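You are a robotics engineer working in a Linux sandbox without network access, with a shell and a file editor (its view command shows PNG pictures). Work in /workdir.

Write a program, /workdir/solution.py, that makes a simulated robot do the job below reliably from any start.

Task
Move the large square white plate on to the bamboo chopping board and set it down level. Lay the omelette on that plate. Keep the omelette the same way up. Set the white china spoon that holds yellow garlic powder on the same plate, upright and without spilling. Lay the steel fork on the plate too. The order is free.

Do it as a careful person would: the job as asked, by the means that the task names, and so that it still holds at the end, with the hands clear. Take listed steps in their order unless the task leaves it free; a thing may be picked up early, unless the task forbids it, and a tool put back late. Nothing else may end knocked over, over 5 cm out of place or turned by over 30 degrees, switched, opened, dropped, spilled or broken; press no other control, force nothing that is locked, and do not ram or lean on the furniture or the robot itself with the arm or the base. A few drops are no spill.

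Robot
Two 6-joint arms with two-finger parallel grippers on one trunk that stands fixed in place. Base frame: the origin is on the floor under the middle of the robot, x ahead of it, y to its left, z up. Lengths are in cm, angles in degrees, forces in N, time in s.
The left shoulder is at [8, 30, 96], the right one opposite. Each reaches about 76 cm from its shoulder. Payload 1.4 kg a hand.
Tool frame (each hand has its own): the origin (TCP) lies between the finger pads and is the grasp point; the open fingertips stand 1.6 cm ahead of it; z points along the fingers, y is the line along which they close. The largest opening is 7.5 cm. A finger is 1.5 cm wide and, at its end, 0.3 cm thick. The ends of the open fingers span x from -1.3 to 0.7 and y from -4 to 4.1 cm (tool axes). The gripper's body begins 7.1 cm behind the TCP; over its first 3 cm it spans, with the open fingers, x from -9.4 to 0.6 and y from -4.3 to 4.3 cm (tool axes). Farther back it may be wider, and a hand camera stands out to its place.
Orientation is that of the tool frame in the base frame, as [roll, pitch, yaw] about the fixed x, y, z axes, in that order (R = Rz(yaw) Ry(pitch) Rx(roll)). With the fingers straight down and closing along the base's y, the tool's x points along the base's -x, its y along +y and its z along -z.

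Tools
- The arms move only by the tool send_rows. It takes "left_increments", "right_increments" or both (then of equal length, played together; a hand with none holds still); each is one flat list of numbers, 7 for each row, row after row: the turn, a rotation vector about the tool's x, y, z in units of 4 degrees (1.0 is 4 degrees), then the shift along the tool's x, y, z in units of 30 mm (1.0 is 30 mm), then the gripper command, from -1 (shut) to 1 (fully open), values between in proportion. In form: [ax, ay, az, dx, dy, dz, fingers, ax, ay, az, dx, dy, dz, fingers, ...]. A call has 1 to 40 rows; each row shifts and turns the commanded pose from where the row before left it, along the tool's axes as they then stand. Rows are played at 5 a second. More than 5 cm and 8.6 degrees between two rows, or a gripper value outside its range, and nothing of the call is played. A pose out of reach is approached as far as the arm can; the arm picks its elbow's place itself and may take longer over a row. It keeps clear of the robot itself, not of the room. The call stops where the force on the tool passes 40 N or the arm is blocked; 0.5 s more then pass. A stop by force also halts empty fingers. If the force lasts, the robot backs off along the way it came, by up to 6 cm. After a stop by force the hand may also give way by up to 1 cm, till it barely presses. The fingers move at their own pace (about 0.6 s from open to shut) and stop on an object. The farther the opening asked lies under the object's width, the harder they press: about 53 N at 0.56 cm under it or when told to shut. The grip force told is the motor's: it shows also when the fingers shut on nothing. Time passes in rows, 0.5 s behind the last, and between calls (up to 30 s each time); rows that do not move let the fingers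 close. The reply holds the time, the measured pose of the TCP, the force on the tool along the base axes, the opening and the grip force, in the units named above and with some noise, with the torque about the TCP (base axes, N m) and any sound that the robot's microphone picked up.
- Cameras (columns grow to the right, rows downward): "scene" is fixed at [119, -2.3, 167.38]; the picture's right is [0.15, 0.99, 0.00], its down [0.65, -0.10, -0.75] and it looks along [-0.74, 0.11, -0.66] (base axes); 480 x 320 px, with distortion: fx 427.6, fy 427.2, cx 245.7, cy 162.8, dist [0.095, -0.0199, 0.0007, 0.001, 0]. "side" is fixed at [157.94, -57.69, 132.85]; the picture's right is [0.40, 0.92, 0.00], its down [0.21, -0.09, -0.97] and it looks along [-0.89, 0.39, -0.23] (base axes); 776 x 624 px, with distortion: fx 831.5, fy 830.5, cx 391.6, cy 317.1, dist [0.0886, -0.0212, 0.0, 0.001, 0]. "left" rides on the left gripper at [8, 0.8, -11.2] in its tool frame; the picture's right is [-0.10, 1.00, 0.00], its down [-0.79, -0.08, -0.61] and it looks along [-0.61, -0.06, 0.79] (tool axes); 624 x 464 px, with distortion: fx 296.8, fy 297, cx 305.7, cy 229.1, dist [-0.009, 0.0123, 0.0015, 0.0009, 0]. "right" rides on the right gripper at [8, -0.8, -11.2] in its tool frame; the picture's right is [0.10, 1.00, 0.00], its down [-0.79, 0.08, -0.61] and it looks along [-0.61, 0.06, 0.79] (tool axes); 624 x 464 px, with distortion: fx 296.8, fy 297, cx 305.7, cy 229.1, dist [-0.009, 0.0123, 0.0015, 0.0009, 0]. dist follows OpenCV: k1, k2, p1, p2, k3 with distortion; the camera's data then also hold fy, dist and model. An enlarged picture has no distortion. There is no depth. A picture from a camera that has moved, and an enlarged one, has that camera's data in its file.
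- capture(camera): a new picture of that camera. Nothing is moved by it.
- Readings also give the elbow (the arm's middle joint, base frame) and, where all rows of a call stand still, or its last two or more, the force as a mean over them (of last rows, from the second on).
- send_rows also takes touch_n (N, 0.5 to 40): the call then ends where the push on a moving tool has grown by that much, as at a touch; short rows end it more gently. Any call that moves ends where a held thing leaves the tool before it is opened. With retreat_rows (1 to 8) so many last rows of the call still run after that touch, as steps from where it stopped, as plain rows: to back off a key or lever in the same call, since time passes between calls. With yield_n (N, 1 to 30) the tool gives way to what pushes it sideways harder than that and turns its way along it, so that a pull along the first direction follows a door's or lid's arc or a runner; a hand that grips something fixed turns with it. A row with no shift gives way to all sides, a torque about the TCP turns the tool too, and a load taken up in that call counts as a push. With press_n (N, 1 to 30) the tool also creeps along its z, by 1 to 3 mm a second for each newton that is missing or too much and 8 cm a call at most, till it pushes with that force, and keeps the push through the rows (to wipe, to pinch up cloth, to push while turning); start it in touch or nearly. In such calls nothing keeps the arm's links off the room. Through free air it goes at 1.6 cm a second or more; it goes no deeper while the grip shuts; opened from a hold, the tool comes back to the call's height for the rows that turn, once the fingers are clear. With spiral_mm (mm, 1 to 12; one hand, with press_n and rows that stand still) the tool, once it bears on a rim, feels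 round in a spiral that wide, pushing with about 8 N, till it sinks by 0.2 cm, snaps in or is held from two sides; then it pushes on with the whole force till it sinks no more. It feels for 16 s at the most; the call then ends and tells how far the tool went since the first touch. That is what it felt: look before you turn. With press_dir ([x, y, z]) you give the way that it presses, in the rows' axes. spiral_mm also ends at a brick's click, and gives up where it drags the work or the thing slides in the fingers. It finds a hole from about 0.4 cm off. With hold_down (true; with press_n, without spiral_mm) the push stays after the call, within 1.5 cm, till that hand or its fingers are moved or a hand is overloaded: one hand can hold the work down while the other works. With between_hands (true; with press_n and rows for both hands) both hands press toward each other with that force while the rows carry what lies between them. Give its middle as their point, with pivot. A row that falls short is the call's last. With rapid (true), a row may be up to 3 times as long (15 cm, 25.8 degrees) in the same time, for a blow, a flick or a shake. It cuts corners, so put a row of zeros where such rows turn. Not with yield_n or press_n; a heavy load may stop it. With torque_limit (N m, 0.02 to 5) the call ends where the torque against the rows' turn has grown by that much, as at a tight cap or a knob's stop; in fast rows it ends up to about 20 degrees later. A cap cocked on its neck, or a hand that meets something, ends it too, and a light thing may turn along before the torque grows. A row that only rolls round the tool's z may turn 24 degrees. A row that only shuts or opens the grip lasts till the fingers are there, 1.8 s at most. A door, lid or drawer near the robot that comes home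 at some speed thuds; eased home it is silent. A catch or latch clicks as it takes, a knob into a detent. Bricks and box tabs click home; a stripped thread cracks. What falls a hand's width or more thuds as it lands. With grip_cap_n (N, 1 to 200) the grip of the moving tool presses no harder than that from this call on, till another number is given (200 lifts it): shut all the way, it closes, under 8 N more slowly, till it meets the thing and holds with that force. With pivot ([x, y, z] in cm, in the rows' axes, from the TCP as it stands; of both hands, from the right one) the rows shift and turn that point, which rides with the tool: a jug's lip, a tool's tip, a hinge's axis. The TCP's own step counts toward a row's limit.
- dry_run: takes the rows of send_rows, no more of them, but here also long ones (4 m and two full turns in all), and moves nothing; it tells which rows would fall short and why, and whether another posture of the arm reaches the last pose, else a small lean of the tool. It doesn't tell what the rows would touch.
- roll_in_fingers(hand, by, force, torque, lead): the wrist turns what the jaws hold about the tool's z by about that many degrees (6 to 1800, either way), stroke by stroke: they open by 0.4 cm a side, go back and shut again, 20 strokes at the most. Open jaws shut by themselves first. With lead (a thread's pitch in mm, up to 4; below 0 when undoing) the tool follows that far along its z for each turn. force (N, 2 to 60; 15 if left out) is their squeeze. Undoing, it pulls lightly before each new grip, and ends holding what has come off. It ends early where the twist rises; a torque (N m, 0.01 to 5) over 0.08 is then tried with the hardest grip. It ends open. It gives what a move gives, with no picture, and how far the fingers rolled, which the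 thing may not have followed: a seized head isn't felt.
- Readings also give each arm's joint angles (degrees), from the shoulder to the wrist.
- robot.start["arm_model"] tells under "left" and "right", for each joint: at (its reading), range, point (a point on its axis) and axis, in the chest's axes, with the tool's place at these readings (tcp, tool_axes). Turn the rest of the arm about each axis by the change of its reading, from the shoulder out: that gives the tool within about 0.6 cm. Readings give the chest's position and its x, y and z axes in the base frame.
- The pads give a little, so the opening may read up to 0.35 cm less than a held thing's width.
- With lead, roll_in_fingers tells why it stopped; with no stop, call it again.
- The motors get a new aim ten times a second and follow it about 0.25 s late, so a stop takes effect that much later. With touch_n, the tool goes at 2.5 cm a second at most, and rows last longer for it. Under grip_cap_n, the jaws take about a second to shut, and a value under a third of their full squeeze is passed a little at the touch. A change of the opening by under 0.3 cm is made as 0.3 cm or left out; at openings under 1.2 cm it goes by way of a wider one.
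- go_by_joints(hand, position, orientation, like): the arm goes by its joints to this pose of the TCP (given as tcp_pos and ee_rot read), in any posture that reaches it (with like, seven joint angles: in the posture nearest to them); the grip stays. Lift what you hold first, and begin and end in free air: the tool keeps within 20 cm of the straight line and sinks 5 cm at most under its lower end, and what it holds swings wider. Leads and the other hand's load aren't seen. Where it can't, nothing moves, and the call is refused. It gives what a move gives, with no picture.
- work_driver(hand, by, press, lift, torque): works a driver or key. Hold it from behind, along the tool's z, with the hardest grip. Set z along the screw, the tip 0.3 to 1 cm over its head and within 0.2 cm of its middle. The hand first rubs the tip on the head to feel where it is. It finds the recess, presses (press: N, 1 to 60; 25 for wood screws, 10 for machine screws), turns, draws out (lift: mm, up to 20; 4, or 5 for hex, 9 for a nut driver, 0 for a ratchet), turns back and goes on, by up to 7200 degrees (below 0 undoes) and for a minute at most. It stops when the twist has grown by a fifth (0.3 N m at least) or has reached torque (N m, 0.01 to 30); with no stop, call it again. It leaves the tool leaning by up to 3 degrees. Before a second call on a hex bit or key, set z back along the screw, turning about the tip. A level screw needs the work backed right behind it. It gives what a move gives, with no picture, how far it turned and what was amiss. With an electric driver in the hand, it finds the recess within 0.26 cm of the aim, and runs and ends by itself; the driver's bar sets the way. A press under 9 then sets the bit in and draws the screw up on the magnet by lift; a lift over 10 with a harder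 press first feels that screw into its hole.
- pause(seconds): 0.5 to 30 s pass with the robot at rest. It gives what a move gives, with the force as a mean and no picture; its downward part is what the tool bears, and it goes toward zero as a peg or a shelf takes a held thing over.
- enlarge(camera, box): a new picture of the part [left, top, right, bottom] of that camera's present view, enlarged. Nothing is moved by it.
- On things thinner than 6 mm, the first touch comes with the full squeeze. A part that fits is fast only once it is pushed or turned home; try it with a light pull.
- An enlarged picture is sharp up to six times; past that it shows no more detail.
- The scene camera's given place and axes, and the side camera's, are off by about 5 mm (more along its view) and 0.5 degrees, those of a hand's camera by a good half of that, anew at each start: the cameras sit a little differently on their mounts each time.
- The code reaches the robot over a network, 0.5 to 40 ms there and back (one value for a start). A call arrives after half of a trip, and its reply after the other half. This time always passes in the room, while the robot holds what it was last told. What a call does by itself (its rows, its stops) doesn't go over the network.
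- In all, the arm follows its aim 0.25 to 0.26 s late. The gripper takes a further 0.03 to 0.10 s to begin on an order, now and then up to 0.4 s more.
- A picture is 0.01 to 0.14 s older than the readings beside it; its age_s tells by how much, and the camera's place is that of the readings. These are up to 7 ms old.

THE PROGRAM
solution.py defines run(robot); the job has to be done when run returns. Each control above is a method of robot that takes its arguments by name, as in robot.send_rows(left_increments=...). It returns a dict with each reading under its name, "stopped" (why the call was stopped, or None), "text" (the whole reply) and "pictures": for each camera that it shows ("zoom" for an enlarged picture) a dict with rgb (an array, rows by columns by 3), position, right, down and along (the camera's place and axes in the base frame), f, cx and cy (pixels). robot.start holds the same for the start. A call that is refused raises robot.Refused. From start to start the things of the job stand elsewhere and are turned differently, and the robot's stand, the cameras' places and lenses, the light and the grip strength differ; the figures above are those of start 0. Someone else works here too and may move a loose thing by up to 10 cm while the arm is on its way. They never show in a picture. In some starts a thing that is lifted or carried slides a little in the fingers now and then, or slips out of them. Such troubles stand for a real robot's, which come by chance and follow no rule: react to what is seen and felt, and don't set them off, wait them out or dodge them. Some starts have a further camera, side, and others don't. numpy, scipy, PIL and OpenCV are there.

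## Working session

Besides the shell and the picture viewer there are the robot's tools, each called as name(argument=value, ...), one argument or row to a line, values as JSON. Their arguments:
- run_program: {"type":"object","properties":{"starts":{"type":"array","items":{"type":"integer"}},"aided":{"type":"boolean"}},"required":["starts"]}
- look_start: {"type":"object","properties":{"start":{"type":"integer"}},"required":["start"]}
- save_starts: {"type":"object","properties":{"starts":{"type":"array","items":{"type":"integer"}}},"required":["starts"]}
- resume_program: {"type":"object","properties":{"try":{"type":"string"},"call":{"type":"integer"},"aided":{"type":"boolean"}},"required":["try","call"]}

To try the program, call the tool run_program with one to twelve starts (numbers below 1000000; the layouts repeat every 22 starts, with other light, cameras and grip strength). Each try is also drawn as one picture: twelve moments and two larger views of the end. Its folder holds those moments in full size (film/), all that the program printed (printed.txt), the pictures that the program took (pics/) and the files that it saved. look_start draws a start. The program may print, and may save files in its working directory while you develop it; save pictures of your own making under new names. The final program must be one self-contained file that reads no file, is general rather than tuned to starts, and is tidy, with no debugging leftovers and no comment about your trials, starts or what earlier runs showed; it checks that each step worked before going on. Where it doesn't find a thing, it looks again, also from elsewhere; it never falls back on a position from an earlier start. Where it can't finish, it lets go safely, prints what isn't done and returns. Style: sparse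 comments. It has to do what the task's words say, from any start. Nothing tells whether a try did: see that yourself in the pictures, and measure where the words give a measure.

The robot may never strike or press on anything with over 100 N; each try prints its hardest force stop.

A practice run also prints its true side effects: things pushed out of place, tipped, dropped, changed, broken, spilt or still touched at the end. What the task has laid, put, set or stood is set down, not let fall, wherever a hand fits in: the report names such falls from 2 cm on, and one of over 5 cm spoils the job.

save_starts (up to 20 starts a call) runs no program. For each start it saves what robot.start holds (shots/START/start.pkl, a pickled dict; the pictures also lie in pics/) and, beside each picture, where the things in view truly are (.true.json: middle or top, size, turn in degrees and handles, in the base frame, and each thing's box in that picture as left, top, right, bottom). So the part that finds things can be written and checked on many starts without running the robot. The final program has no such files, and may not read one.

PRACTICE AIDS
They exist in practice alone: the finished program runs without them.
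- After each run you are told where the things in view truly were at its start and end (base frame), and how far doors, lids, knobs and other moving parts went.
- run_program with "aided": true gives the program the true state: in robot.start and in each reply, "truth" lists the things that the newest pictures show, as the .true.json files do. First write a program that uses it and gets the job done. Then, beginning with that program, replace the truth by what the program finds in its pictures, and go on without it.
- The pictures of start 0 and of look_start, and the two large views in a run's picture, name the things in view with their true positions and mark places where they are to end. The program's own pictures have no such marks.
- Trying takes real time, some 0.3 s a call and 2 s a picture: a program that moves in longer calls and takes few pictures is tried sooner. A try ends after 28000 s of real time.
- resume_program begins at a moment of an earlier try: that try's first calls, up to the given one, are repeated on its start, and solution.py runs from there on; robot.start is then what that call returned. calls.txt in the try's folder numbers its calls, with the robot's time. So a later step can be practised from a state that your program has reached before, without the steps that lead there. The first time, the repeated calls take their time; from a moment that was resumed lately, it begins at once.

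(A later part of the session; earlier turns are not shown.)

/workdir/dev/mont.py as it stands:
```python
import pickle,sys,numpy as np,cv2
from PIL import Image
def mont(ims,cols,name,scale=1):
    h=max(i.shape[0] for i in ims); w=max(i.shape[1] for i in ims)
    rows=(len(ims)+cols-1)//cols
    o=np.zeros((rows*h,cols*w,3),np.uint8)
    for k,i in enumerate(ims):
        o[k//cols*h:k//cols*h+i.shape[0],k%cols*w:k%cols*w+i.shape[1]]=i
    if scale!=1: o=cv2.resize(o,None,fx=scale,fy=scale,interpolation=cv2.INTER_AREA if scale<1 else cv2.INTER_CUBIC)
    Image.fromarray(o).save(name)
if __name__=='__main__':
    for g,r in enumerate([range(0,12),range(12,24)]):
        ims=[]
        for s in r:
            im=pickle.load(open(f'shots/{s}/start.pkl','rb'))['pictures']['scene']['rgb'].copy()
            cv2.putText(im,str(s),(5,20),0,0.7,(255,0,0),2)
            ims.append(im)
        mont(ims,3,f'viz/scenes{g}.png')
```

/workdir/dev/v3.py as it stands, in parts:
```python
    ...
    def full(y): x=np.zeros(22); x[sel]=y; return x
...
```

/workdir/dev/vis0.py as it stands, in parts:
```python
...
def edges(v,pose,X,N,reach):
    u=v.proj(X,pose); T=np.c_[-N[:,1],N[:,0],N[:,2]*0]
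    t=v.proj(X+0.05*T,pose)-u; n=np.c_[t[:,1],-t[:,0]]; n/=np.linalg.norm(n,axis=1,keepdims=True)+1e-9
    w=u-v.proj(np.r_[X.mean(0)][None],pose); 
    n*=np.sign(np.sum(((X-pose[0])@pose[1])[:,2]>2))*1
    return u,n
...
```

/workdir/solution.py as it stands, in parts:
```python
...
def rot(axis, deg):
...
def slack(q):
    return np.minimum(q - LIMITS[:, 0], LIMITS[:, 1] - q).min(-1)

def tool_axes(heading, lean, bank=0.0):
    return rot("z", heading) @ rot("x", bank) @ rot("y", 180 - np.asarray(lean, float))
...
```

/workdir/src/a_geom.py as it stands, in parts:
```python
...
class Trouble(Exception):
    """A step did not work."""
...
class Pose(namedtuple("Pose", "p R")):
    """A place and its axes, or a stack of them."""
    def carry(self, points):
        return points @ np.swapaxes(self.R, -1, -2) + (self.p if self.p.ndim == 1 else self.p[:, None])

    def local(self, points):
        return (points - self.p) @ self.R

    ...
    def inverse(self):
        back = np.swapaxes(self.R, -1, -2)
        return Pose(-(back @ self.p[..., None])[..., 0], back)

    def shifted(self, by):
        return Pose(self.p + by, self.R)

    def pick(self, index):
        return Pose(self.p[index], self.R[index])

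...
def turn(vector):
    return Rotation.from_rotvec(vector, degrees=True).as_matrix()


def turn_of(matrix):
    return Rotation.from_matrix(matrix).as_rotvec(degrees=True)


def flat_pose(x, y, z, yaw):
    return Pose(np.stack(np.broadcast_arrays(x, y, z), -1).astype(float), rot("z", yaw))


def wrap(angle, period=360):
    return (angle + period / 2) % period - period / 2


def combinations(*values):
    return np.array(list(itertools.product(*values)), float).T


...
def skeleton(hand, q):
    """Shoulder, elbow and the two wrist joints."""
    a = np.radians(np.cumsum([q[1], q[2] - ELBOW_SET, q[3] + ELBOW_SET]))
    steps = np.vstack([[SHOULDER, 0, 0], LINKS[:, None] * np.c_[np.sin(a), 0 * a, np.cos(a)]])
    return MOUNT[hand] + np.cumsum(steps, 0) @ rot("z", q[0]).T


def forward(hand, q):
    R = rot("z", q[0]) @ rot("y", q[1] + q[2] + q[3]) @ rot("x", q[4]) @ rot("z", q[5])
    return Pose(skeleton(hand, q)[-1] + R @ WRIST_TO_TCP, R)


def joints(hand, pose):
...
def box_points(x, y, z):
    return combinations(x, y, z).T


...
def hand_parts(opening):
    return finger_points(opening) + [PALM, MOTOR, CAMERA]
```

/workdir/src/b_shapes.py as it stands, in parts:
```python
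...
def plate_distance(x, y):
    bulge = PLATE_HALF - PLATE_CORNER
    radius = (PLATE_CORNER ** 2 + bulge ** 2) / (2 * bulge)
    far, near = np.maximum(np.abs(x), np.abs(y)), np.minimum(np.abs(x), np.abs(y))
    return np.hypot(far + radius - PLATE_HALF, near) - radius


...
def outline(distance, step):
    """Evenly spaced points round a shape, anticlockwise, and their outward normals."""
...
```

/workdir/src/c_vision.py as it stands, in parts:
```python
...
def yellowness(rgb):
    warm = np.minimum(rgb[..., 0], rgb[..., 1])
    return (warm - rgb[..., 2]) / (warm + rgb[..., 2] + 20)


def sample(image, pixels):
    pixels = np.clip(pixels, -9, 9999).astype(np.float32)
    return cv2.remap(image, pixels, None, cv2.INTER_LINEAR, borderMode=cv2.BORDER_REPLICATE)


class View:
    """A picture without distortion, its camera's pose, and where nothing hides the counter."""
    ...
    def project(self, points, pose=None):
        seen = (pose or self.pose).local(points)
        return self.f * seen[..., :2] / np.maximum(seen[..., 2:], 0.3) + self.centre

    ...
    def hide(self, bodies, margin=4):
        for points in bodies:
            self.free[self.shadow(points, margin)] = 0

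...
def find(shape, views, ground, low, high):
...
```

```bash
cd /workdir; cat >> src/c_vision.py <<'E'


def board_silhouette(board, eye):
    """Points on the board's outline as seen from the eye, and the outline's direction there."""
    points, normals = BOARD_OUTLINE
    eye = board.local(eye)
    facing = ((eye[:2] - points) * normals).sum(1)
    rise = eye[2] - BOARD_HEIGHT / 2
    out, up = np.stack([np.full(len(points), rise), -facing]) / np.hypot(rise, facing)
    z = np.where(facing > 0, BOARD_BEVEL, BOARD_HEIGHT - BOARD_BEVEL) + BOARD_BEVEL * up
    return (np.c_[points - normals * BOARD_BEVEL * (1 - out[:, None]), z],
            np.c_[-normals[:, 1], normals[:, 0], 0 * z])


BOARD_OUTLINE = outline(board_distance, 0.6)


def jacobian(function, x, step=1e-3):
    base = function(x)
    return np.stack([(function(x + step * e) - base) / step for e in np.eye(len(x))], -1)


class Fit:
    """Parameters with a prior, fitted to the board's outline in one picture after another."""

    def __init__(self, mean, spread):
        self.mean, self.spread = np.array(mean, float), np.array(spread, float)
        self.x, self.cov, self.terms = self.mean.copy(), np.diag(self.spread ** 2), []

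    def solve(self, terms, x, scale=1.0):
        def residuals(x):
            miss = np.concatenate([term(x) for term in terms])
            soft = np.sign(miss) * scale * np.sqrt(np.log1p((miss / scale) ** 2))
            return np.r_[soft / 2.5, (x - self.mean) / self.spread]

        result = least_squares(residuals, x, x_scale=self.spread, max_nfev=12, ftol=1e-4)
        return result.x, np.linalg.inv(result.jac.T @ result.jac)

    def add(self, term):
        self.terms.append(term)
        self.x, self.cov = self.solve(self.terms, self.x)

    def add_outline(self, view, poses):
        """poses(x) gives camera and board. Tells whether the outline was seen."""
        def pixels(x, points):
            camera, board = poses(x)
            return view.project(board.carry(points), camera)

        x = self.x
        for reach in (70, 25, 10, 5, 3):
            camera, board = poses(x)
            points, along = board_silhouette(board, camera.p)
            at = pixels(x, points)
            normals = (pixels(x, points + 0.05 * along) - at) @ [[0, 1], [-1, 0]]
            normals /= np.linalg.norm(normals, axis=1, keepdims=True) + 1e-9
            offsets = np.arange(-reach - 1, reach + 1.1, 0.5)
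            lines = at[:, None] + offsets[:, None] * normals[:, None]
            yellow, free = sample(view.yellow, lines), sample(view.free, lines) > 0.99
            free = free[:, :-4] & free[:, 4:]
            drop = (yellow[:, :-4] - yellow[:, 4:]) * free
            offsets = offsets[2:-2]
            if reach > 20:
                x = self.guess(x, lambda x: (pixels(x, points) * normals).sum(1), drop, offsets, reach)
                continue
            rows, peak = np.arange(len(at)), drop.argmax(1).clip(1, len(offsets) - 2)
            before, top, after = (drop[rows, peak + k] for k in (-1, 0, 1))
            found = (top > 0.035) & (top >= np.maximum(before, after)) & free.all(1)
            if found.sum() < 40:
                return False
            shift = offsets[peak] + 0.25 * (before - after) / np.minimum(before - 2 * top + after, -1e-6)
            edge, normals, points = (at + shift[:, None] * normals)[found], normals[found], points[found]

            def term(x, edge=edge, normals=normals, points=points):
                return ((pixels(x, points) - edge) * normals).sum(1)

            x, cov = self.solve(self.terms + [term], x, reach / 3)
        if (np.abs(term(x)) < 1.5).sum() < max(40, 0.65 * free.all(1).sum()):
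            return False
        self.terms.append(term)
        self.x, self.cov = x, cov
        return True

    def guess(self, x, across, drop, offsets, reach):
        """The likely parameters that put most of the outline on edges."""
        trials = np.random.default_rng(0).multivariate_normal(0 * x, self.cov, 6000) * reach / 60
        trials[0] = 0
        shifts = trials @ jacobian(across, x).T
        near = ndimage.gaussian_filter1d(np.clip(drop, 0, 0.1), reach / 6, axis=1)
        index = np.rint((shifts - offsets[0]) * 2).clip(0, len(offsets) - 1).astype(int)
        near[:, [0, -1]] = 0
        return x + trials[near[np.arange(len(near)), index].sum(1).argmax()]
E
cat > src/d_arm.py <<'E'


# ---------------------------------------------------------------- one arm

SAG = np.array([0.0, 0.06, -0.06, 0.39, 1.1, 1.1])  # degrees per N m that the motors do not read
SWING_PLAY = 0.14
FRICTION_LAG = np.array([0.2, 0.4, 0.4, 0.3, 0.35, 0.25])
# Joint offsets, shift and tilt of the mount, shift and turn of the camera.
ERROR_MEAN = [0, 0.15, 0.7, 0, 0, 0, 0, 0, -0.3, 0, -1.05, 0, 0, 0, 0, 0, 0]
ERROR_SPREAD = [1, 0.6, 0.8, 3, 3, 3, 1.6, 1.3, 0.6, 0.6, 0.6, 0.3, 0.3, 0.3, 0.3, 0.3, 0.3]
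TIP_MARKS = np.array([[0.62, -3.93, 1.6], [0.62, 3.93, 1.6]])


class Stopped(Trouble):
    """The robot cut a move short."""


def eased(count):
    t = np.arange(1, count + 1) / count
    return t - np.sin(2 * np.pi * t) / (4 * np.pi)


def between(start, end, t):
    return Pose(start.p + t * (end.p - start.p), turn(t * turn_of(end.R @ start.R.T)) @ start.R)


def apart(a, b):
    return np.linalg.norm(a.p - b.p), np.linalg.norm(turn_of(a.R @ b.R.T))


class Arm:
    """Poses are true ones; joint angles are the motors'."""

    def __init__(self, robot, hand):
        self.robot, self.hand = robot, hand
        self.read(robot.start)
        self.aim, self.bias, self.gap = self.reading, np.zeros(6), FULL_OPENING
        self.mount = self.reading.inverse() @ View(robot.start["pictures"][hand]).given
        self.errors = Fit(ERROR_MEAN, ERROR_SPREAD)
        self.load = 0.0, np.zeros(3)
        self.calibrated = False

    def read(self, reply):
        self.reply = reply
        self.reading = Pose(np.array(reply[self.hand + "_tcp_pos"], float),
                            Rotation.from_euler("xyz", reply[self.hand + "_ee_rot"], degrees=True).as_matrix())
        self.q = joints(self.hand, self.reading)
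        self.opening = reply[self.hand + "_opening"]

    def sag(self, q):
        bones, tool = skeleton(self.hand, q), forward(self.hand, q)
        swung = rot("z", q[0])
        axes = [UP, swung[:, 1], swung[:, 1], swung[:, 1], (tool.R @ rot("z", -q[5]))[:, 0], tool.R[:, 2]]
        weights = np.array([14.4, 9.6, 4.6, 3.9, 7.4, self.load[0]])
        places = np.vstack([(bones[:-1] + bones[1:]) / 2, bones[-1], tool.carry(np.array([[-4.2, 0, -10.5], self.load[1]]))])
        torques = [np.cross(weights[first:] @ (places[first:] - bones[pivot]), -UP) @ axis / 100
                   for axis, pivot, first in zip(axes, (0, 0, 1, 2, 3, 3), (0, 0, 1, 2, 4, 4))]
        return SAG * torques

    def footing(self, x):
        tilt = turn([x[9], x[10], 0])
        return Pose(MOUNT[self.hand] + x[6:9] - tilt @ MOUNT[self.hand], tilt)

    def bent(self, q):
        play = -SWING_PLAY * np.sign(joints(self.hand, self.aim)[0] - q[0])
        return q + self.sag(q) + [play, 0, 0, 0, 0, 0]

    def tool_at(self, bent, x):
        return self.footing(x) @ forward(self.hand, bent + x[:6])

    def lens(self, x):
        return Pose(self.mount.p + x[11:14], turn(x[14:17]) @ self.mount.R)

    @property
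    def pose(self):
        return self.tool_at(self.bent(self.q), self.errors.x)

    def pose_at(self, q):
        return self.tool_at(q + self.sag(q), self.errors.x)

    def rough_motors(self, poses):
        return joints(self.hand, self.footing(self.errors.x).inverse() @ poses) - self.errors.x[:6]

    def motors(self, pose):
        q = self.rough_motors(pose)
        return q - self.sag(q)

    def room(self, poses):
        """Degrees left to the nearest joint limit."""
        q = self.rough_motors(poses)
        return np.minimum(slack(q), slack(q + self.errors.x[:6]) + 1)

    def bodies(self):
        bones = skeleton(self.hand, self.q)
        cube = box_points(*[(-5, 5)] * 3)
        links = [np.vstack([a + cube, b + cube]) for a, b in zip(bones[:-1], bones[1:])]
        stalk = np.vstack([box_points((-2, 8), (-1.5, 1.5), (-13.5, -11.5))])
        return links + [self.pose.carry(part) for part in hand_parts(self.opening) + [stalk]]

    def look(self):
        view = View(self.robot.capture(camera=self.hand)["pictures"][self.hand])
        view.bent = self.bent(joints(self.hand, view.given @ self.mount.inverse()))
        self.place_view(view)
        tool = view.pose @ self.lens(self.errors.x).inverse()
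        view.hide([tool.carry(part) for part in hand_parts(self.opening)[:4]], 5 if self.calibrated else 10)
        return view

    def place_view(self, view):
        view.pose = self.tool_at(view.bent, self.errors.x) @ self.lens(self.errors.x)

    def learn_board(self, view, board):
        return self.errors.add_outline(view, lambda x: (self.tool_at(view.bent, x) @ self.lens(x), board))

    def learn_fingertips(self, views):
        """The open fingers are what stays dark in all the views."""
        view, grey, tips = views[0], np.max([v.grey for v in views], 0), []
        for guess in view.project(TIP_MARKS, self.mount):
            x, y = np.meshgrid(guess[0] + np.arange(-22, 22, 0.25), guess[1] + np.arange(-22, 28, 0.25))
            window = sample(grey, np.dstack([x, y]))
            labels, _ = ndimage.label(window < (np.percentile(window, 3) + np.percentile(window, 70)) / 2)
            finger = labels == np.bincount(labels[-1], labels[-1] > 0).argmax()
            if not labels[-1].any() or finger[0].any():
                return
            top = y[finger].min()
            tips.append([x[finger & (y < top + 2)].mean(), top])
        self.errors.add(lambda x: np.repeat(view.project(TIP_MARKS, self.lens(x)) - tips, 12, 0).ravel())

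    def play(self, path, rest=1, **options):
        """Sends the motors through these joint angles."""
        rows, aims, last = [], [], self.aim
        for q in path:
            goal, start = forward(self.hand, q), last
            distance, angle = apart(start, goal)
            count = int(max(distance / 4.5, angle / 8)) + 1
            for k in range(count):
                aims.append(between(start, goal, (k + 1) / count))
                step = last.inverse() @ aims[-1]
                rows.append(np.r_[turn_of(step.R) / 4, step.p / 3])
                last = aims[-1]
        rows += [np.zeros(6)] * rest
        aims += [last] * rest
        fingers = 2 * self.gap / FULL_OPENING - 1
        for first in range(0, len(rows), 40):
            flat = np.concatenate([np.r_[row, fingers] for row in rows[first:first + 40]])
            self.read(self.robot.send_rows(**{self.hand + "_increments": flat.tolist()}, **options))
            self.aim = aims[first:first + 40][-1]
            if self.reply["stopped"]:
                self.aim, self.bias = self.reading, np.zeros(6)
                raise Stopped(self.reply["stopped"])

    def follow(self, path, **options):
        """Like play, but ahead of the joints' friction and of what they are known to lag."""
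        path = np.array(path)
        lead = FRICTION_LAG * np.clip((path - np.vstack([[self.q] * 3, path])[:len(path)]) / 0.3, -1, 1)
        self.play(path + lead + self.bias, **options)
        self.lead = lead[-1]

    def glide(self, goals, pace=2.0, **options):
        """Straight through the goals, at about pace cm a row."""
        path, start = [], self.pose
        for goal in goals:
            distance, angle = apart(start, goal)
            path += [self.motors(between(start, goal, t)) for t in eased(int(max(distance, angle / 2.5) / pace) + 1)]
            start = goal
        if slack(np.array(path)).min() < min(slack(self.q), 0) - 0.5:
            raise Trouble("the way is out of reach")
        self.follow(path, **options)

    def settle(self, goal, within=0.15, tries=3):
        for _ in range(tries):
            distance, angle = apart(self.pose, goal)
            if distance < within and angle < 8 * within:
                break
            miss = self.motors(goal) - self.q
            lag = joints(self.hand, self.aim) - self.q
            unstick = FRICTION_LAG * np.sign(miss) * (np.abs(miss) > 0.15)
            lag = np.where((lag - self.bias) * unstick < 0, self.bias + unstick, lag)
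            self.play([self.q + miss + lag], 1)

    def grip(self, gap, force=None, rest=1):
        self.gap = float(np.clip(gap, 0, FULL_OPENING))
        self.play([], rest, **({"grip_cap_n": force} if force else {}))
E
cat > src/e_job.py <<'E'


# ---------------------------------------------------------------- the job

AREA = np.array([30.0, -50.0]), np.array([72.0, 65.0])
STAND_HEIGHT = 1.8


def ground_at(z):
    return lambda x, y: np.full(np.shape(x), z, np.float32)


class Job:
    def __init__(self, robot):
        self.robot = robot
        self.arms = {hand: Arm(robot, hand) for hand in MOUNT}
        self.scene = View(robot.start["pictures"]["scene"])
        self.at = {}

    # ------------------------------------------------------------ getting about

    def heights(self, points):
        return np.where(points[..., 0] > 24, COUNTER + 5.0, 0)

    def travel(self, arm, goal, pace=4.0):
        """By the joints, in an arc that clears everything."""
        start, end = arm.q, arm.motors(goal)
        points = np.vstack(hand_parts(arm.gap))
        for lift in range(0, 41, 5):
            def way(t):
                return start + t * (end - start) - [0, lift * np.sin(np.pi * t), 0, 0, 0, 0]

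            poses = [arm.pose_at(way(t)) for t in np.linspace(0, 1, 21)]
            room = [(pose.carry(points)[:, 2] - self.heights(pose.carry(points))).min() for pose in poses]
            if min(room) >= min(room[0], room[-1], 2.5) - 0.1:
                break
        steps = np.array([apart(a, b) for a, b in zip(poses, poses[1:])]).max(0) * 20
        arm.follow([way(t) for t in eased(int(1.4 * max(steps[0], steps[1] / 1.8) / pace) + 1)])

    def park(self, arm):
        side = np.sign(MOUNT[arm.hand][1])
        if arm.pose.p[2] < COUNTER:
            arm.glide([Pose(np.r_[arm.pose.p[:2] - [3, 0], COUNTER + 10], arm.pose.R)])
        self.travel(arm, Pose(np.array([21.0, 35 * side, 105]), tool_axes(18 * side, 20)))

    # ------------------------------------------------------------ looking

    def zoom(self, low, high):
        """An enlarged scene picture of that part of the counter."""
        corners = self.scene.project(box_points(*zip(low, high), (COUNTER, COUNTER + 5)))
        size = np.array(self.scene.free.shape[::-1])
        box = np.r_[corners.min(0).clip(0, size - 40), corners.max(0).clip(40, size)]
        view = View(self.robot.enlarge(camera="scene", box=[int(v) for v in box])["pictures"]["zoom"])
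        view.pose = self.scene.pose
        for arm in self.arms.values():
            view.hide(arm.bodies())
        return view

    def plate_body(self):
        rim = np.c_[PLATE_OUTLINE[0] * 1.07, np.full(len(PLATE_OUTLINE[0]), PLATE_HEIGHT + 0.3)]
        return self.at["plate"].carry(np.vstack([rim, rim * [0.9, 0.9, -0.3]]))

    def survey(self):
        whole = self.zoom(*AREA)
        board, score = find(BOARD, [whole], ground_at(COUNTER), *AREA)
        print("board", board.p, board.yaw, score)
        self.at["plate"], score = find(PLATE, [whole], ground_at(COUNTER + STAND_HEIGHT), *AREA)
        print("plate", self.at["plate"].p, self.at["plate"].yaw, score)
        view = self.zoom(board.p[:2] - BOARD.size, board.p[:2] + BOARD.size)
        view.hide([self.plate_body()])

        def poses(x):
            return (Pose(view.given.p + x[:3], turn(x[3:6]) @ view.given.R),
                    flat_pose(x[6], x[7], COUNTER, x[8]))

        fit = Fit([0] * 6 + [*board.p[:2], board.yaw], [0.5] * 3 + [0.4] * 3 + [0.6, 0.6, 2])
        if not fit.add_outline(view, poses):
            raise Trouble("the board's outline is not to be seen")
        self.scene.pose, self.at["board"] = poses(fit.x)
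        print("scene", fit.x)

    def board_views(self, arm, sideways):
        """Hand poses that show the board well, each as unlike the others as can be."""
        board, plate = self.at["board"], self.at["plate"]
        x, y, z, heading, lean, roll = np.hstack([
            combinations(np.arange(24, 53, 4), board.p[1] + np.arange(-30, 31, 5), (101, 104, 108),
                         np.arange(-100, 101, 20), *manner)
            for manner in [((0, 10, 20, 30), (0,))] + [((60, 75), (-90, 90))] * sideways])
        poses = Pose(np.c_[x, y, z], tool_axes(heading, lean) @ rot("z", roll))
        poses = poses.pick(arm.room(poses) > 7)
        hand = poses.carry(np.vstack([PALM[::3], CAMERA[::3]]))
        poses = poses.pick((hand[..., 2].min(1) > COUNTER + 10) & (hand[..., 0].min(1) > 17))
        eyes = poses @ arm.mount
        marks = board.carry(np.c_[BOARD_OUTLINE[0][::4], np.full(len(BOARD_OUTLINE[0][::4]), 0.5)])
        seen = eyes.inverse().carry(marks)
        u, v = np.moveaxis(seen[..., :2] / np.maximum(seen[..., 2:], 0.1), -1, 0)
        rays = eyes.p[:, None] - marks
        crossing = plate.local(marks + rays * (plate.p[2] + PLATE_HEIGHT - marks[:, 2:]) / rays[..., 2:])
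        worth = ((np.abs(u) < 0.92) & (v > -0.66) & (v < 0.2) & ((v < -0.1) | (np.abs(np.abs(u) - 0.45) > 0.2))
                 & (plate_distance(crossing[..., 0], crossing[..., 1]) > 1.5)
                 & (rays[..., 2] > 0.25 * np.linalg.norm(rays, axis=2))).mean(1)
        good = worth > 0.75 * worth.max()
        poses, worth = poses.pick(good), worth[good]
        q = arm.rough_motors(poses) * [1.5, 1, 1, 1, 1, 0.5]
        chosen = [worth.argmax()]
        while True:
            yield poses.pick(chosen[-1])
            chosen.append((np.linalg.norm(q[:, None] - q[chosen], axis=2).min(1) * worth).argmax())

    def calibrate(self, arm, sideways=False):
        views = []
        for goal in itertools.islice(self.board_views(arm, sideways), 12):
            self.travel(arm, goal)
            view = arm.look()
            view.hide([self.plate_body()], 8 if views else 25)
            if arm.learn_board(view, self.at["board"]):
                views.append(view)
            if len(views) == 6:
                break
        if len(views) < 3:
            raise Trouble(f"the {arm.hand} hand's camera does not see the board")
        arm.learn_fingertips(views)
        arm.calibrated = True
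        for view in views:
            arm.place_view(view)
        return views


PLATE_OUTLINE = outline(plate_distance, 0.6)
E
cat > dev/build.py <<'E'
import glob,sys
src=''.join(open(f).read() for f in sorted(glob.glob('/workdir/src/[a-z]_*.py')))
for f in sys.argv[1:]: src+='\n\n'+open(f).read()
open('/workdir/solution.py','w').write(src)
E
cat > dev/tp.py <<'E'
import pickle,time
np.set_printoptions(precision=2,suppress=True,linewidth=200)
def truth_poses(things):
    t={x['name']:x for x in things}; o={}
    if 'bamboo chopping board' in t: b=t['bamboo chopping board']; o['board']=flat_pose(*b['centre'][:2],b['foot_top_z'][0],b['yaw'])
    if 'square dinner plate' in t: b=t['square dinner plate']; o['plate']=flat_pose(*b['centre'][:2],b['foot_top_z'][0],b['yaw'])
    if 'fork' in t: b=t['fork']; o['fork']=flat_pose(*b['centre'][:2],b['foot_top_z'][0],b['yaw'])
    if 'china garlic spoon' in t: b=t['china garlic spoon']; o['spoon']=flat_pose(*b['centre'][:2],b['foot_top_z'][0],b['yaw'])@flat_pose(1.8,0,0,0)
    if 'omelette' in t:
        b=t['omelette']; c=np.array(b['corners']); d=c[0]-c[2]; o['omelette']=flat_pose(*b['centre'][:2],b['top_z']-2.3,np.degrees(np.arctan2(d[1],d[0])))
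    return o
def dump_view(v):
    return dict(f=v.f,centre=v.centre,p=v.pose.p,R=v.pose.R,rgb=v.rgb.round().astype(np.uint8),free=v.free>0.99,cast=v.cast)
def load_view(d):
    v=View.__new__(View); v.f=d['f']; v.centre=d['centre']; v.pose=v.given=Pose(d['p'],d['R']); v.rgb=d['rgb'].astype(np.float32); v.free=d['free'].astype(np.float32)
    v.grey=v.rgb.mean(2); v.yellow=yellowness(v.rgb); v.cast=d['cast']; return v
E
cat > dev/exp4.py <<'E'
def run(robot):
    job=Job(robot); T=truth_poses(robot.start['truth']); out={}
    for a in job.arms.values(): job.park(a)
    t=time.time(); job.survey(); print('survey',time.time()-t)
    G=job.at['board']@T['board'].inverse()
    if abs(wrap(G.yaw))>90: G=job.at['board']@flat_pose(0,0,0,180)@T['board'].inverse()
    T={k:G@v for k,v in T.items()}; out['T']={k:tuple(v) for k,v in T.items()}
    out['scene_things']=dump_view(job.zoom((30,15),(70,65))); out['scene_plate']=dump_view(job.zoom(T['plate'].p[:2]-17,T['plate'].p[:2]+17))
    for hand in ('right','left'):
        a=job.arms[hand]; t=time.time()
        vs=job.calibrate(a,hand=='right'); print(hand,len(vs),a.errors.x,[round(float(np.median(np.abs(f(a.errors.x)))),2) for f in a.errors.terms],time.time()-t,a.reply['time'])
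        out['cal_'+hand]=[dump_view(v) for v in vs]
        if hand=='right':
            P=T['plate'].p; out['plate']=[]
            for g in (Pose(P+[-14,-10,11],tool_axes(30,15)),Pose(P+[-12,-17,4],tool_axes(50,70)@rot('z',90)),Pose(P+[-12,-17,4],tool_axes(50,70)@rot('z',-90)),Pose(P+[-8.5,-13,2.7],tool_axes(50,70)@rot('z',-90)),Pose(P+[-12,-17,4],tool_axes(50,70)@rot('z',-90)),Pose(P+[-20,-10,6],tool_axes(0,70)@rot('z',-90)),Pose(P+[-20,-10,1],tool_axes(0,80)@rot('z',-90))):
                if a.room(g)<3: print('no',a.motors(g)); continue
                job.travel(a,g); e=a.pose.p-g.p; a.settle(g); print('  err',e,a.pose.p-g.p); out['plate'].append(dump_view(a.look()))
            v=View(robot.enlarge(camera='right',box=[130,80,500,355])['pictures']['zoom']); v.pose=load_view(out['plate'][-1]).pose; out['plate'].append(dump_view(v))
            a.glide([a.pose.shifted([-2,0,9])])
        else:
            for n in ('omelette','spoon','fork'):
                out[n]=[]
                for hd in (0,60,-60):
                    for ln in (5,10,15,20,25,30,35,40,45):
                        g=Pose(T[n].p+[0,0,8.]-rot('z',hd)[:,0]*1,tool_axes(hd,ln))
                        if a.room(g)>4: break
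                    else: continue
                    job.travel(a,g); e=a.pose.p-g.p; a.settle(g); print('  err',e,a.pose.p-g.p); out[n].append(dump_view(a.look()))
        job.park(a)
    pickle.dump(out,open('log.pkl','wb'))
E
python3 dev/build.py dev/tp.py dev/exp4.py
cat > dev/lib.py <<'E'
import glob,pickle,json,sys,time
sys.path.insert(0,'/workdir/dev')
for _f in sorted(glob.glob('/workdir/src/[a-z]_*.py'))+['/workdir/dev/tp.py']: exec(compile(open(_f).read(),_f,'exec'))
from mont import mont
E
python3 -c "
exec(open('solution.py').read())
P,N=BOARD_OUTLINE; print(P[:5],N[:5],np.cross(np.c_[P[:-1],0*P[1:,0]],np.c_[P[1:],0*P[1:,0]])[:,2].min(),len(P))"
```

```text
[[-13.55 -10.6 ]
 [-12.95 -10.6 ]
 [-12.35 -10.6 ]
 [-11.75 -10.6 ]
 [-11.15 -10.6 ]] [[ 0. -1.]
 [ 0. -1.]
 [ 0. -1.]
 [ 0. -1.]
 [ 0. -1.]] 6.3600000000000705 167
```

run_program(
  starts=[4],
  aided=true,
)

```text
start 4: the program ran to its end; ended at 154 s after 90 calls; force stops 0; side effects: none; picture: runs/007_start4/film.png
truly, at the start (base frame, cm): square dinner plate middle [55.0, -7.0, 93.1], turned -90.0 degrees; chopping board top [55.7, 15.5, 91.7], turned 0.0 degrees; omelette middle [51.5, 38.0, 91.0]; china garlic spoon middle [61.9, 47.1, 91.4], turned 97.0 degrees; fork middle [46.0, 55.9, 91.1], turned -74.0 degrees; kitchen scale tare button middle [44.4, -12.5, 91.9], slid to -0.0 (shut 0.0, open 0.2); bamboo chopping board middle [54.0, 18.0, 90.9], turned 0.0 degrees; kitchen scale middle [53.0, -7.0, 90.9], turned -90.0 degrees; top right island drawer middle [62.7, -13.0, 77.9], slid to 0.0 (shut 0.0, open 47.5); island cupboard door middle [42.9, 44.9, 51.0], turned to 0.0 degrees (shut 0.0, open 108.0); second right island drawer middle [62.7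, -13.0, 63.5], slid to 0.0 (shut 0.0, open 47.5)
truly, at the end (base frame, cm): square dinner plate middle [54.2, -6.8, 93.1], turned -97.0 degrees; chopping board top [55.7, 15.5, 91.7], turned 0.0 degrees; omelette middle [51.5, 38.0, 91.0]; china garlic spoon middle [61.9, 47.1, 91.4], turned 97.0 degrees; fork middle [46.0, 55.9, 91.1], turned -74.0 degrees; kitchen scale middle [53.0, -7.0, 90.9], turned -90.0 degrees; top right island drawer middle [62.7, -13.0, 77.9], slid to 0.0 (shut 0.0, open 47.5); bamboo chopping board middle [54.0, 18.0, 90.9], turned 0.0 degrees; second right island drawer middle [62.7, -13.0, 63.5], slid to 0.0 (shut 0.0, open 47.5)
truly, parts that move: kitchen scale tare button slides from 0 (shut) to 2 (open) mm: -0 at the start, -0 to -0 on the way, -0 at the end; top right island drawer slides from 0 (shut) to 475 (open) mm: 0 at the start, 0 to 0 on the way, 0 at the end; island cupboard door turns from 0 (shut) to 108 (open) degrees: 0 at the start, 0 to 0 on the way, 0 at the end; second right island drawer slides from 0 (shut) to 475 (open) mm: 0 at the start, 0 to 0 on the way, 0 at the end
board [53.7  17.98 90.  ] 0.7500000000000001 0.8545583486557007
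plate [54.83 -7.02 91.8 ] 0.7500000000000001 0.8728688359260559
scene [ 0.08 -0.12  0.23  0.05  0.24 -0.03 53.58 18.15  0.26]
survey 4.086004734039307
right 6 [ 0.38 -0.07  0.83 -6.65 -0.18 -3.14 -3.02  0.09  0.31  0.29 -0.73  0.02  0.12  0.46 -0.31  0.33 -0.15] [0.17, 0.32, 0.59, 0.26, 0.54, 0.65, 0.37] 83.47634172439575 47.9
  err [-0.73  1.9  -0.18] [-0.08  0.07 -0.01]
  err [1.34 1.19 1.14] [0.48 0.33 0.42]
no [  -6.97    0.1   146.36  -16.41  -51.52 -114.77]
  err [1.23 1.4  1.68] [0.11 1.08 1.7 ]
no [  -6.97    0.1   146.36  -16.41  -51.52 -114.77]
  err [ 0.22 -0.42 -0.74] [-1.98 -7.71 -5.15]
  err [ 0.5  -6.69 -0.5 ] [-3.06 -3.59 -3.65]
left 6 [ 0.57 -0.02  1.25 -1.04  2.19 -6.03 -0.47  0.72  0.21  0.06 -0.95 -0.04 -0.52  0.25 -0.16 -0.07 -0.01] [0.19, 0.24, 0.3, 0.2, 0.33, 0.21, 0.28] 45.544373989105225 110.0
  err [0.14 0.14 0.17] [0.03 0.07 0.06]
  err [-0.01  0.12  0.12] [-0.04  0.08  0.21]
  err [ 0.04 -0.16  0.06] [-0.01 -0.09 -0.06]
  err [ 0.1  -0.31  0.33] [ 0.04 -0.04  0.22]
  err [ 0.04  0.05 -0.47] [-0.01 -0.23  0.84]
  err [-0.04 -0.27 -0.13] [ 0.05 -0.15  0.05]
  err [-0.07  0.04 -0.33] [ 0.03  0.05 -0.14]
```

```bash
cd /workdir; ls; wc -l src/* dev/*; cat src/a_geom.py
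```

```text
dev
pics
runs
shots
solution.py
src
start0
viz
    154 src/a_geom.py
    124 src/b_shapes.py
    211 src/c_vision.py
    182 src/d_arm.py
    129 src/e_job.py
   7361 dev/all.pkl
   7632 dev/all2.pkl
     19 dev/arm0.py
      4 dev/build.py
     22 dev/chk.py
     30 dev/exp1.py
     25 dev/exp2.py
     32 dev/exp3.py
     30 dev/exp4.py
     45 dev/kin.py
      4 dev/lib.py
     18 dev/mont.py
     10 dev/p1.py
      8 dev/summ.py
     17 dev/t1.py
     16 dev/tp.py
     31 dev/truecam.py
     12 dev/v1.py
     28 dev/v10.py
     34 dev/v11.py
     15 dev/v2.py
     28 dev/v3.py
     21 dev/v4.py
     19 dev/v5.py
     33 dev/v6.py
     14 dev/v7.py
     42 dev/v8.py
     12 dev/v9.py
     54 dev/vis0.py
  16416 total
"""Moves the plate on to the chopping board and lays omelette, garlic spoon and fork on it.

Lengths are in cm and angles in degrees. The board is the measure of everything: the scene
camera finds it, and each arm is calibrated on it with its own camera.
"""
import itertools
from collections import namedtuple

import cv2
import numpy as np
from scipy import ndimage
from scipy.optimize import least_squares
from scipy.spatial.transform import Rotation


class Trouble(Exception):
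    """A step did not work."""


# ---------------------------------------------------------------- geometry

UP = np.array([0.0, 0.0, 1.0])


class Pose(namedtuple("Pose", "p R")):
    """A place and its axes, or a stack of them."""

    def carry(self, points):
        return points @ np.swapaxes(self.R, -1, -2) + (self.p if self.p.ndim == 1 else self.p[:, None])

    def local(self, points):
        return (points - self.p) @ self.R

    def __matmul__(self, other):
        return Pose(self.p + (self.R @ other.p[..., None])[..., 0], self.R @ other.R)

    def inverse(self):
        back = np.swapaxes(self.R, -1, -2)
        return Pose(-(back @ self.p[..., None])[..., 0], back)

    def shifted(self, by):
        return Pose(self.p + by, self.R)

    def pick(self, index):
        return Pose(self.p[index], self.R[index])

    @property
    def yaw(self):
        return np.degrees(np.arctan2(self.R[..., 1, 0], self.R[..., 0, 0]))

    @property
    def tilt(self):
        return np.degrees(np.arccos(np.clip(self.R[..., 2, 2], -1, 1)))


def rot(axis, degrees):
    a = np.radians(np.asarray(degrees, float))
    i = "xyz".index(axis)
    j, k = (i + 1) % 3, (i + 2) % 3
    m = np.zeros(a.shape + (3, 3))
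    m[..., i, i] = 1
    m[..., j, j] = m[..., k, k] = np.cos(a)
    m[..., k, j], m[..., j, k] = np.sin(a), -np.sin(a)
    return m


def turn(vector):
    return Rotation.from_rotvec(vector, degrees=True).as_matrix()


def turn_of(matrix):
    return Rotation.from_matrix(matrix).as_rotvec(degrees=True)


def flat_pose(x, y, z, yaw):
    return Pose(np.stack(np.broadcast_arrays(x, y, z), -1).astype(float), rot("z", yaw))


def wrap(angle, period=360):
    return (angle + period / 2) % period - period / 2


def combinations(*values):
    return np.array(list(itertools.product(*values)), float).T


def tool_axes(heading, lean, bank=0.0):
    """Fingers down, leant towards the heading, and banked about it."""
    return rot("z", heading) @ rot("x", bank) @ rot("y", 180 - np.asarray(lean, float))


# ---------------------------------------------------------------- the arms' build

MOUNT = {"left": np.array([6.0, 30.0, 96.0]), "right": np.array([6.0, -30.0, 96.0])}
LINKS = np.array([26.4, 25.22, 7.4])
SHOULDER, ELBOW_SET = 2.0, 13.76
WRIST_TO_TCP = np.array([4.4, 0.0, 16.62])
JOINT_RANGE = np.array([[-140, 140], [-88, 118], [20, 175], [-88, 88], [-88, 88], [-118, 118]])
FULL_OPENING = 7.5
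TIP = np.array([0.0, 0.0, 1.6])


def skeleton(hand, q):
    """Shoulder, elbow and the two wrist joints."""
    a = np.radians(np.cumsum([q[1], q[2] - ELBOW_SET, q[3] + ELBOW_SET]))
    steps = np.vstack([[SHOULDER, 0, 0], LINKS[:, None] * np.c_[np.sin(a), 0 * a, np.cos(a)]])
    return MOUNT[hand] + np.cumsum(steps, 0) @ rot("z", q[0]).T


def forward(hand, q):
    R = rot("z", q[0]) @ rot("y", q[1] + q[2] + q[3]) @ rot("x", q[4]) @ rot("z", q[5])
    return Pose(skeleton(hand, q)[-1] + R @ WRIST_TO_TCP, R)


def joints(hand, pose):
    w = pose.p - pose.R @ WRIST_TO_TCP - MOUNT[hand]
    swing = np.degrees(np.arctan2(w[..., 1], w[..., 0]))
    m = rot("z", -swing) @ pose.R
    pitch = np.arctan2(m[..., 0, 2], m[..., 2, 2]) % (2 * np.pi)
    upper, fore, wrist = LINKS
    r = np.hypot(w[..., 0], w[..., 1]) - SHOULDER - wrist * np.sin(pitch)
    z = w[..., 2] - wrist * np.cos(pitch)
    bend = np.arccos(np.clip((r * r + z * z - upper ** 2 - fore ** 2) / (2 * upper * fore), -1, 1))
    shoulder = np.degrees(np.arctan2(r, z) - np.arctan2(fore * np.sin(bend), upper + fore * np.cos(bend)))
    elbow = np.degrees(bend) + ELBOW_SET
    side = -np.degrees(np.arcsin(np.clip(m[..., 1, 2], -1, 1)))
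    roll = np.degrees(np.arctan2(m[..., 1, 0], m[..., 1, 1]))
    return np.stack([swing, shoulder, elbow, np.degrees(pitch) - shoulder - elbow, side, roll], -1)


def slack(q):
    return np.minimum(q - JOINT_RANGE[:, 0], JOINT_RANGE[:, 1] - q).min(-1)


def finger_points(opening):
    """Points on the two fingers, in the tool frame."""
    sections = [(1.6, -0.6, 0.28), (0.8, -1.3, 0.4), (0, -2.0, 0.52), (-0.8, -2.7, 0.65), (-1.6, -3.4, 0.8),
                (-3, -4.7, 1.35), (-4.5, -6.2, 2.0), (-6, -9.4, 2.5), (-7.5, -9.4, 2.5)]
    one = np.array([(x, opening / 2 + y, z) for z, back, thick in sections
                    for x in np.linspace(back, 0.65, 4) for y in (0, thick)])
    return [one, one * [1, -1, 1]]


def box_points(x, y, z):
    return combinations(x, y, z).T


PALM = box_points(np.linspace(-9.4, 0.6, 5), np.linspace(-4.3, 4.3, 5), (-7.1, -10.1))
MOTOR = box_points((-7.3, -4.4, -1.5), (-2.9, 0, 2.9), (-10, -15, -20))
CAMERA = box_points((-1.3, 1.3), (-2, 0, 2), (-1.3, 1.3)) @ rot("y", 37.6) + [8.7, 0, -12.2]


def hand_parts(opening):
    return finger_points(opening) + [PALM, MOTOR, CAMERA]
```

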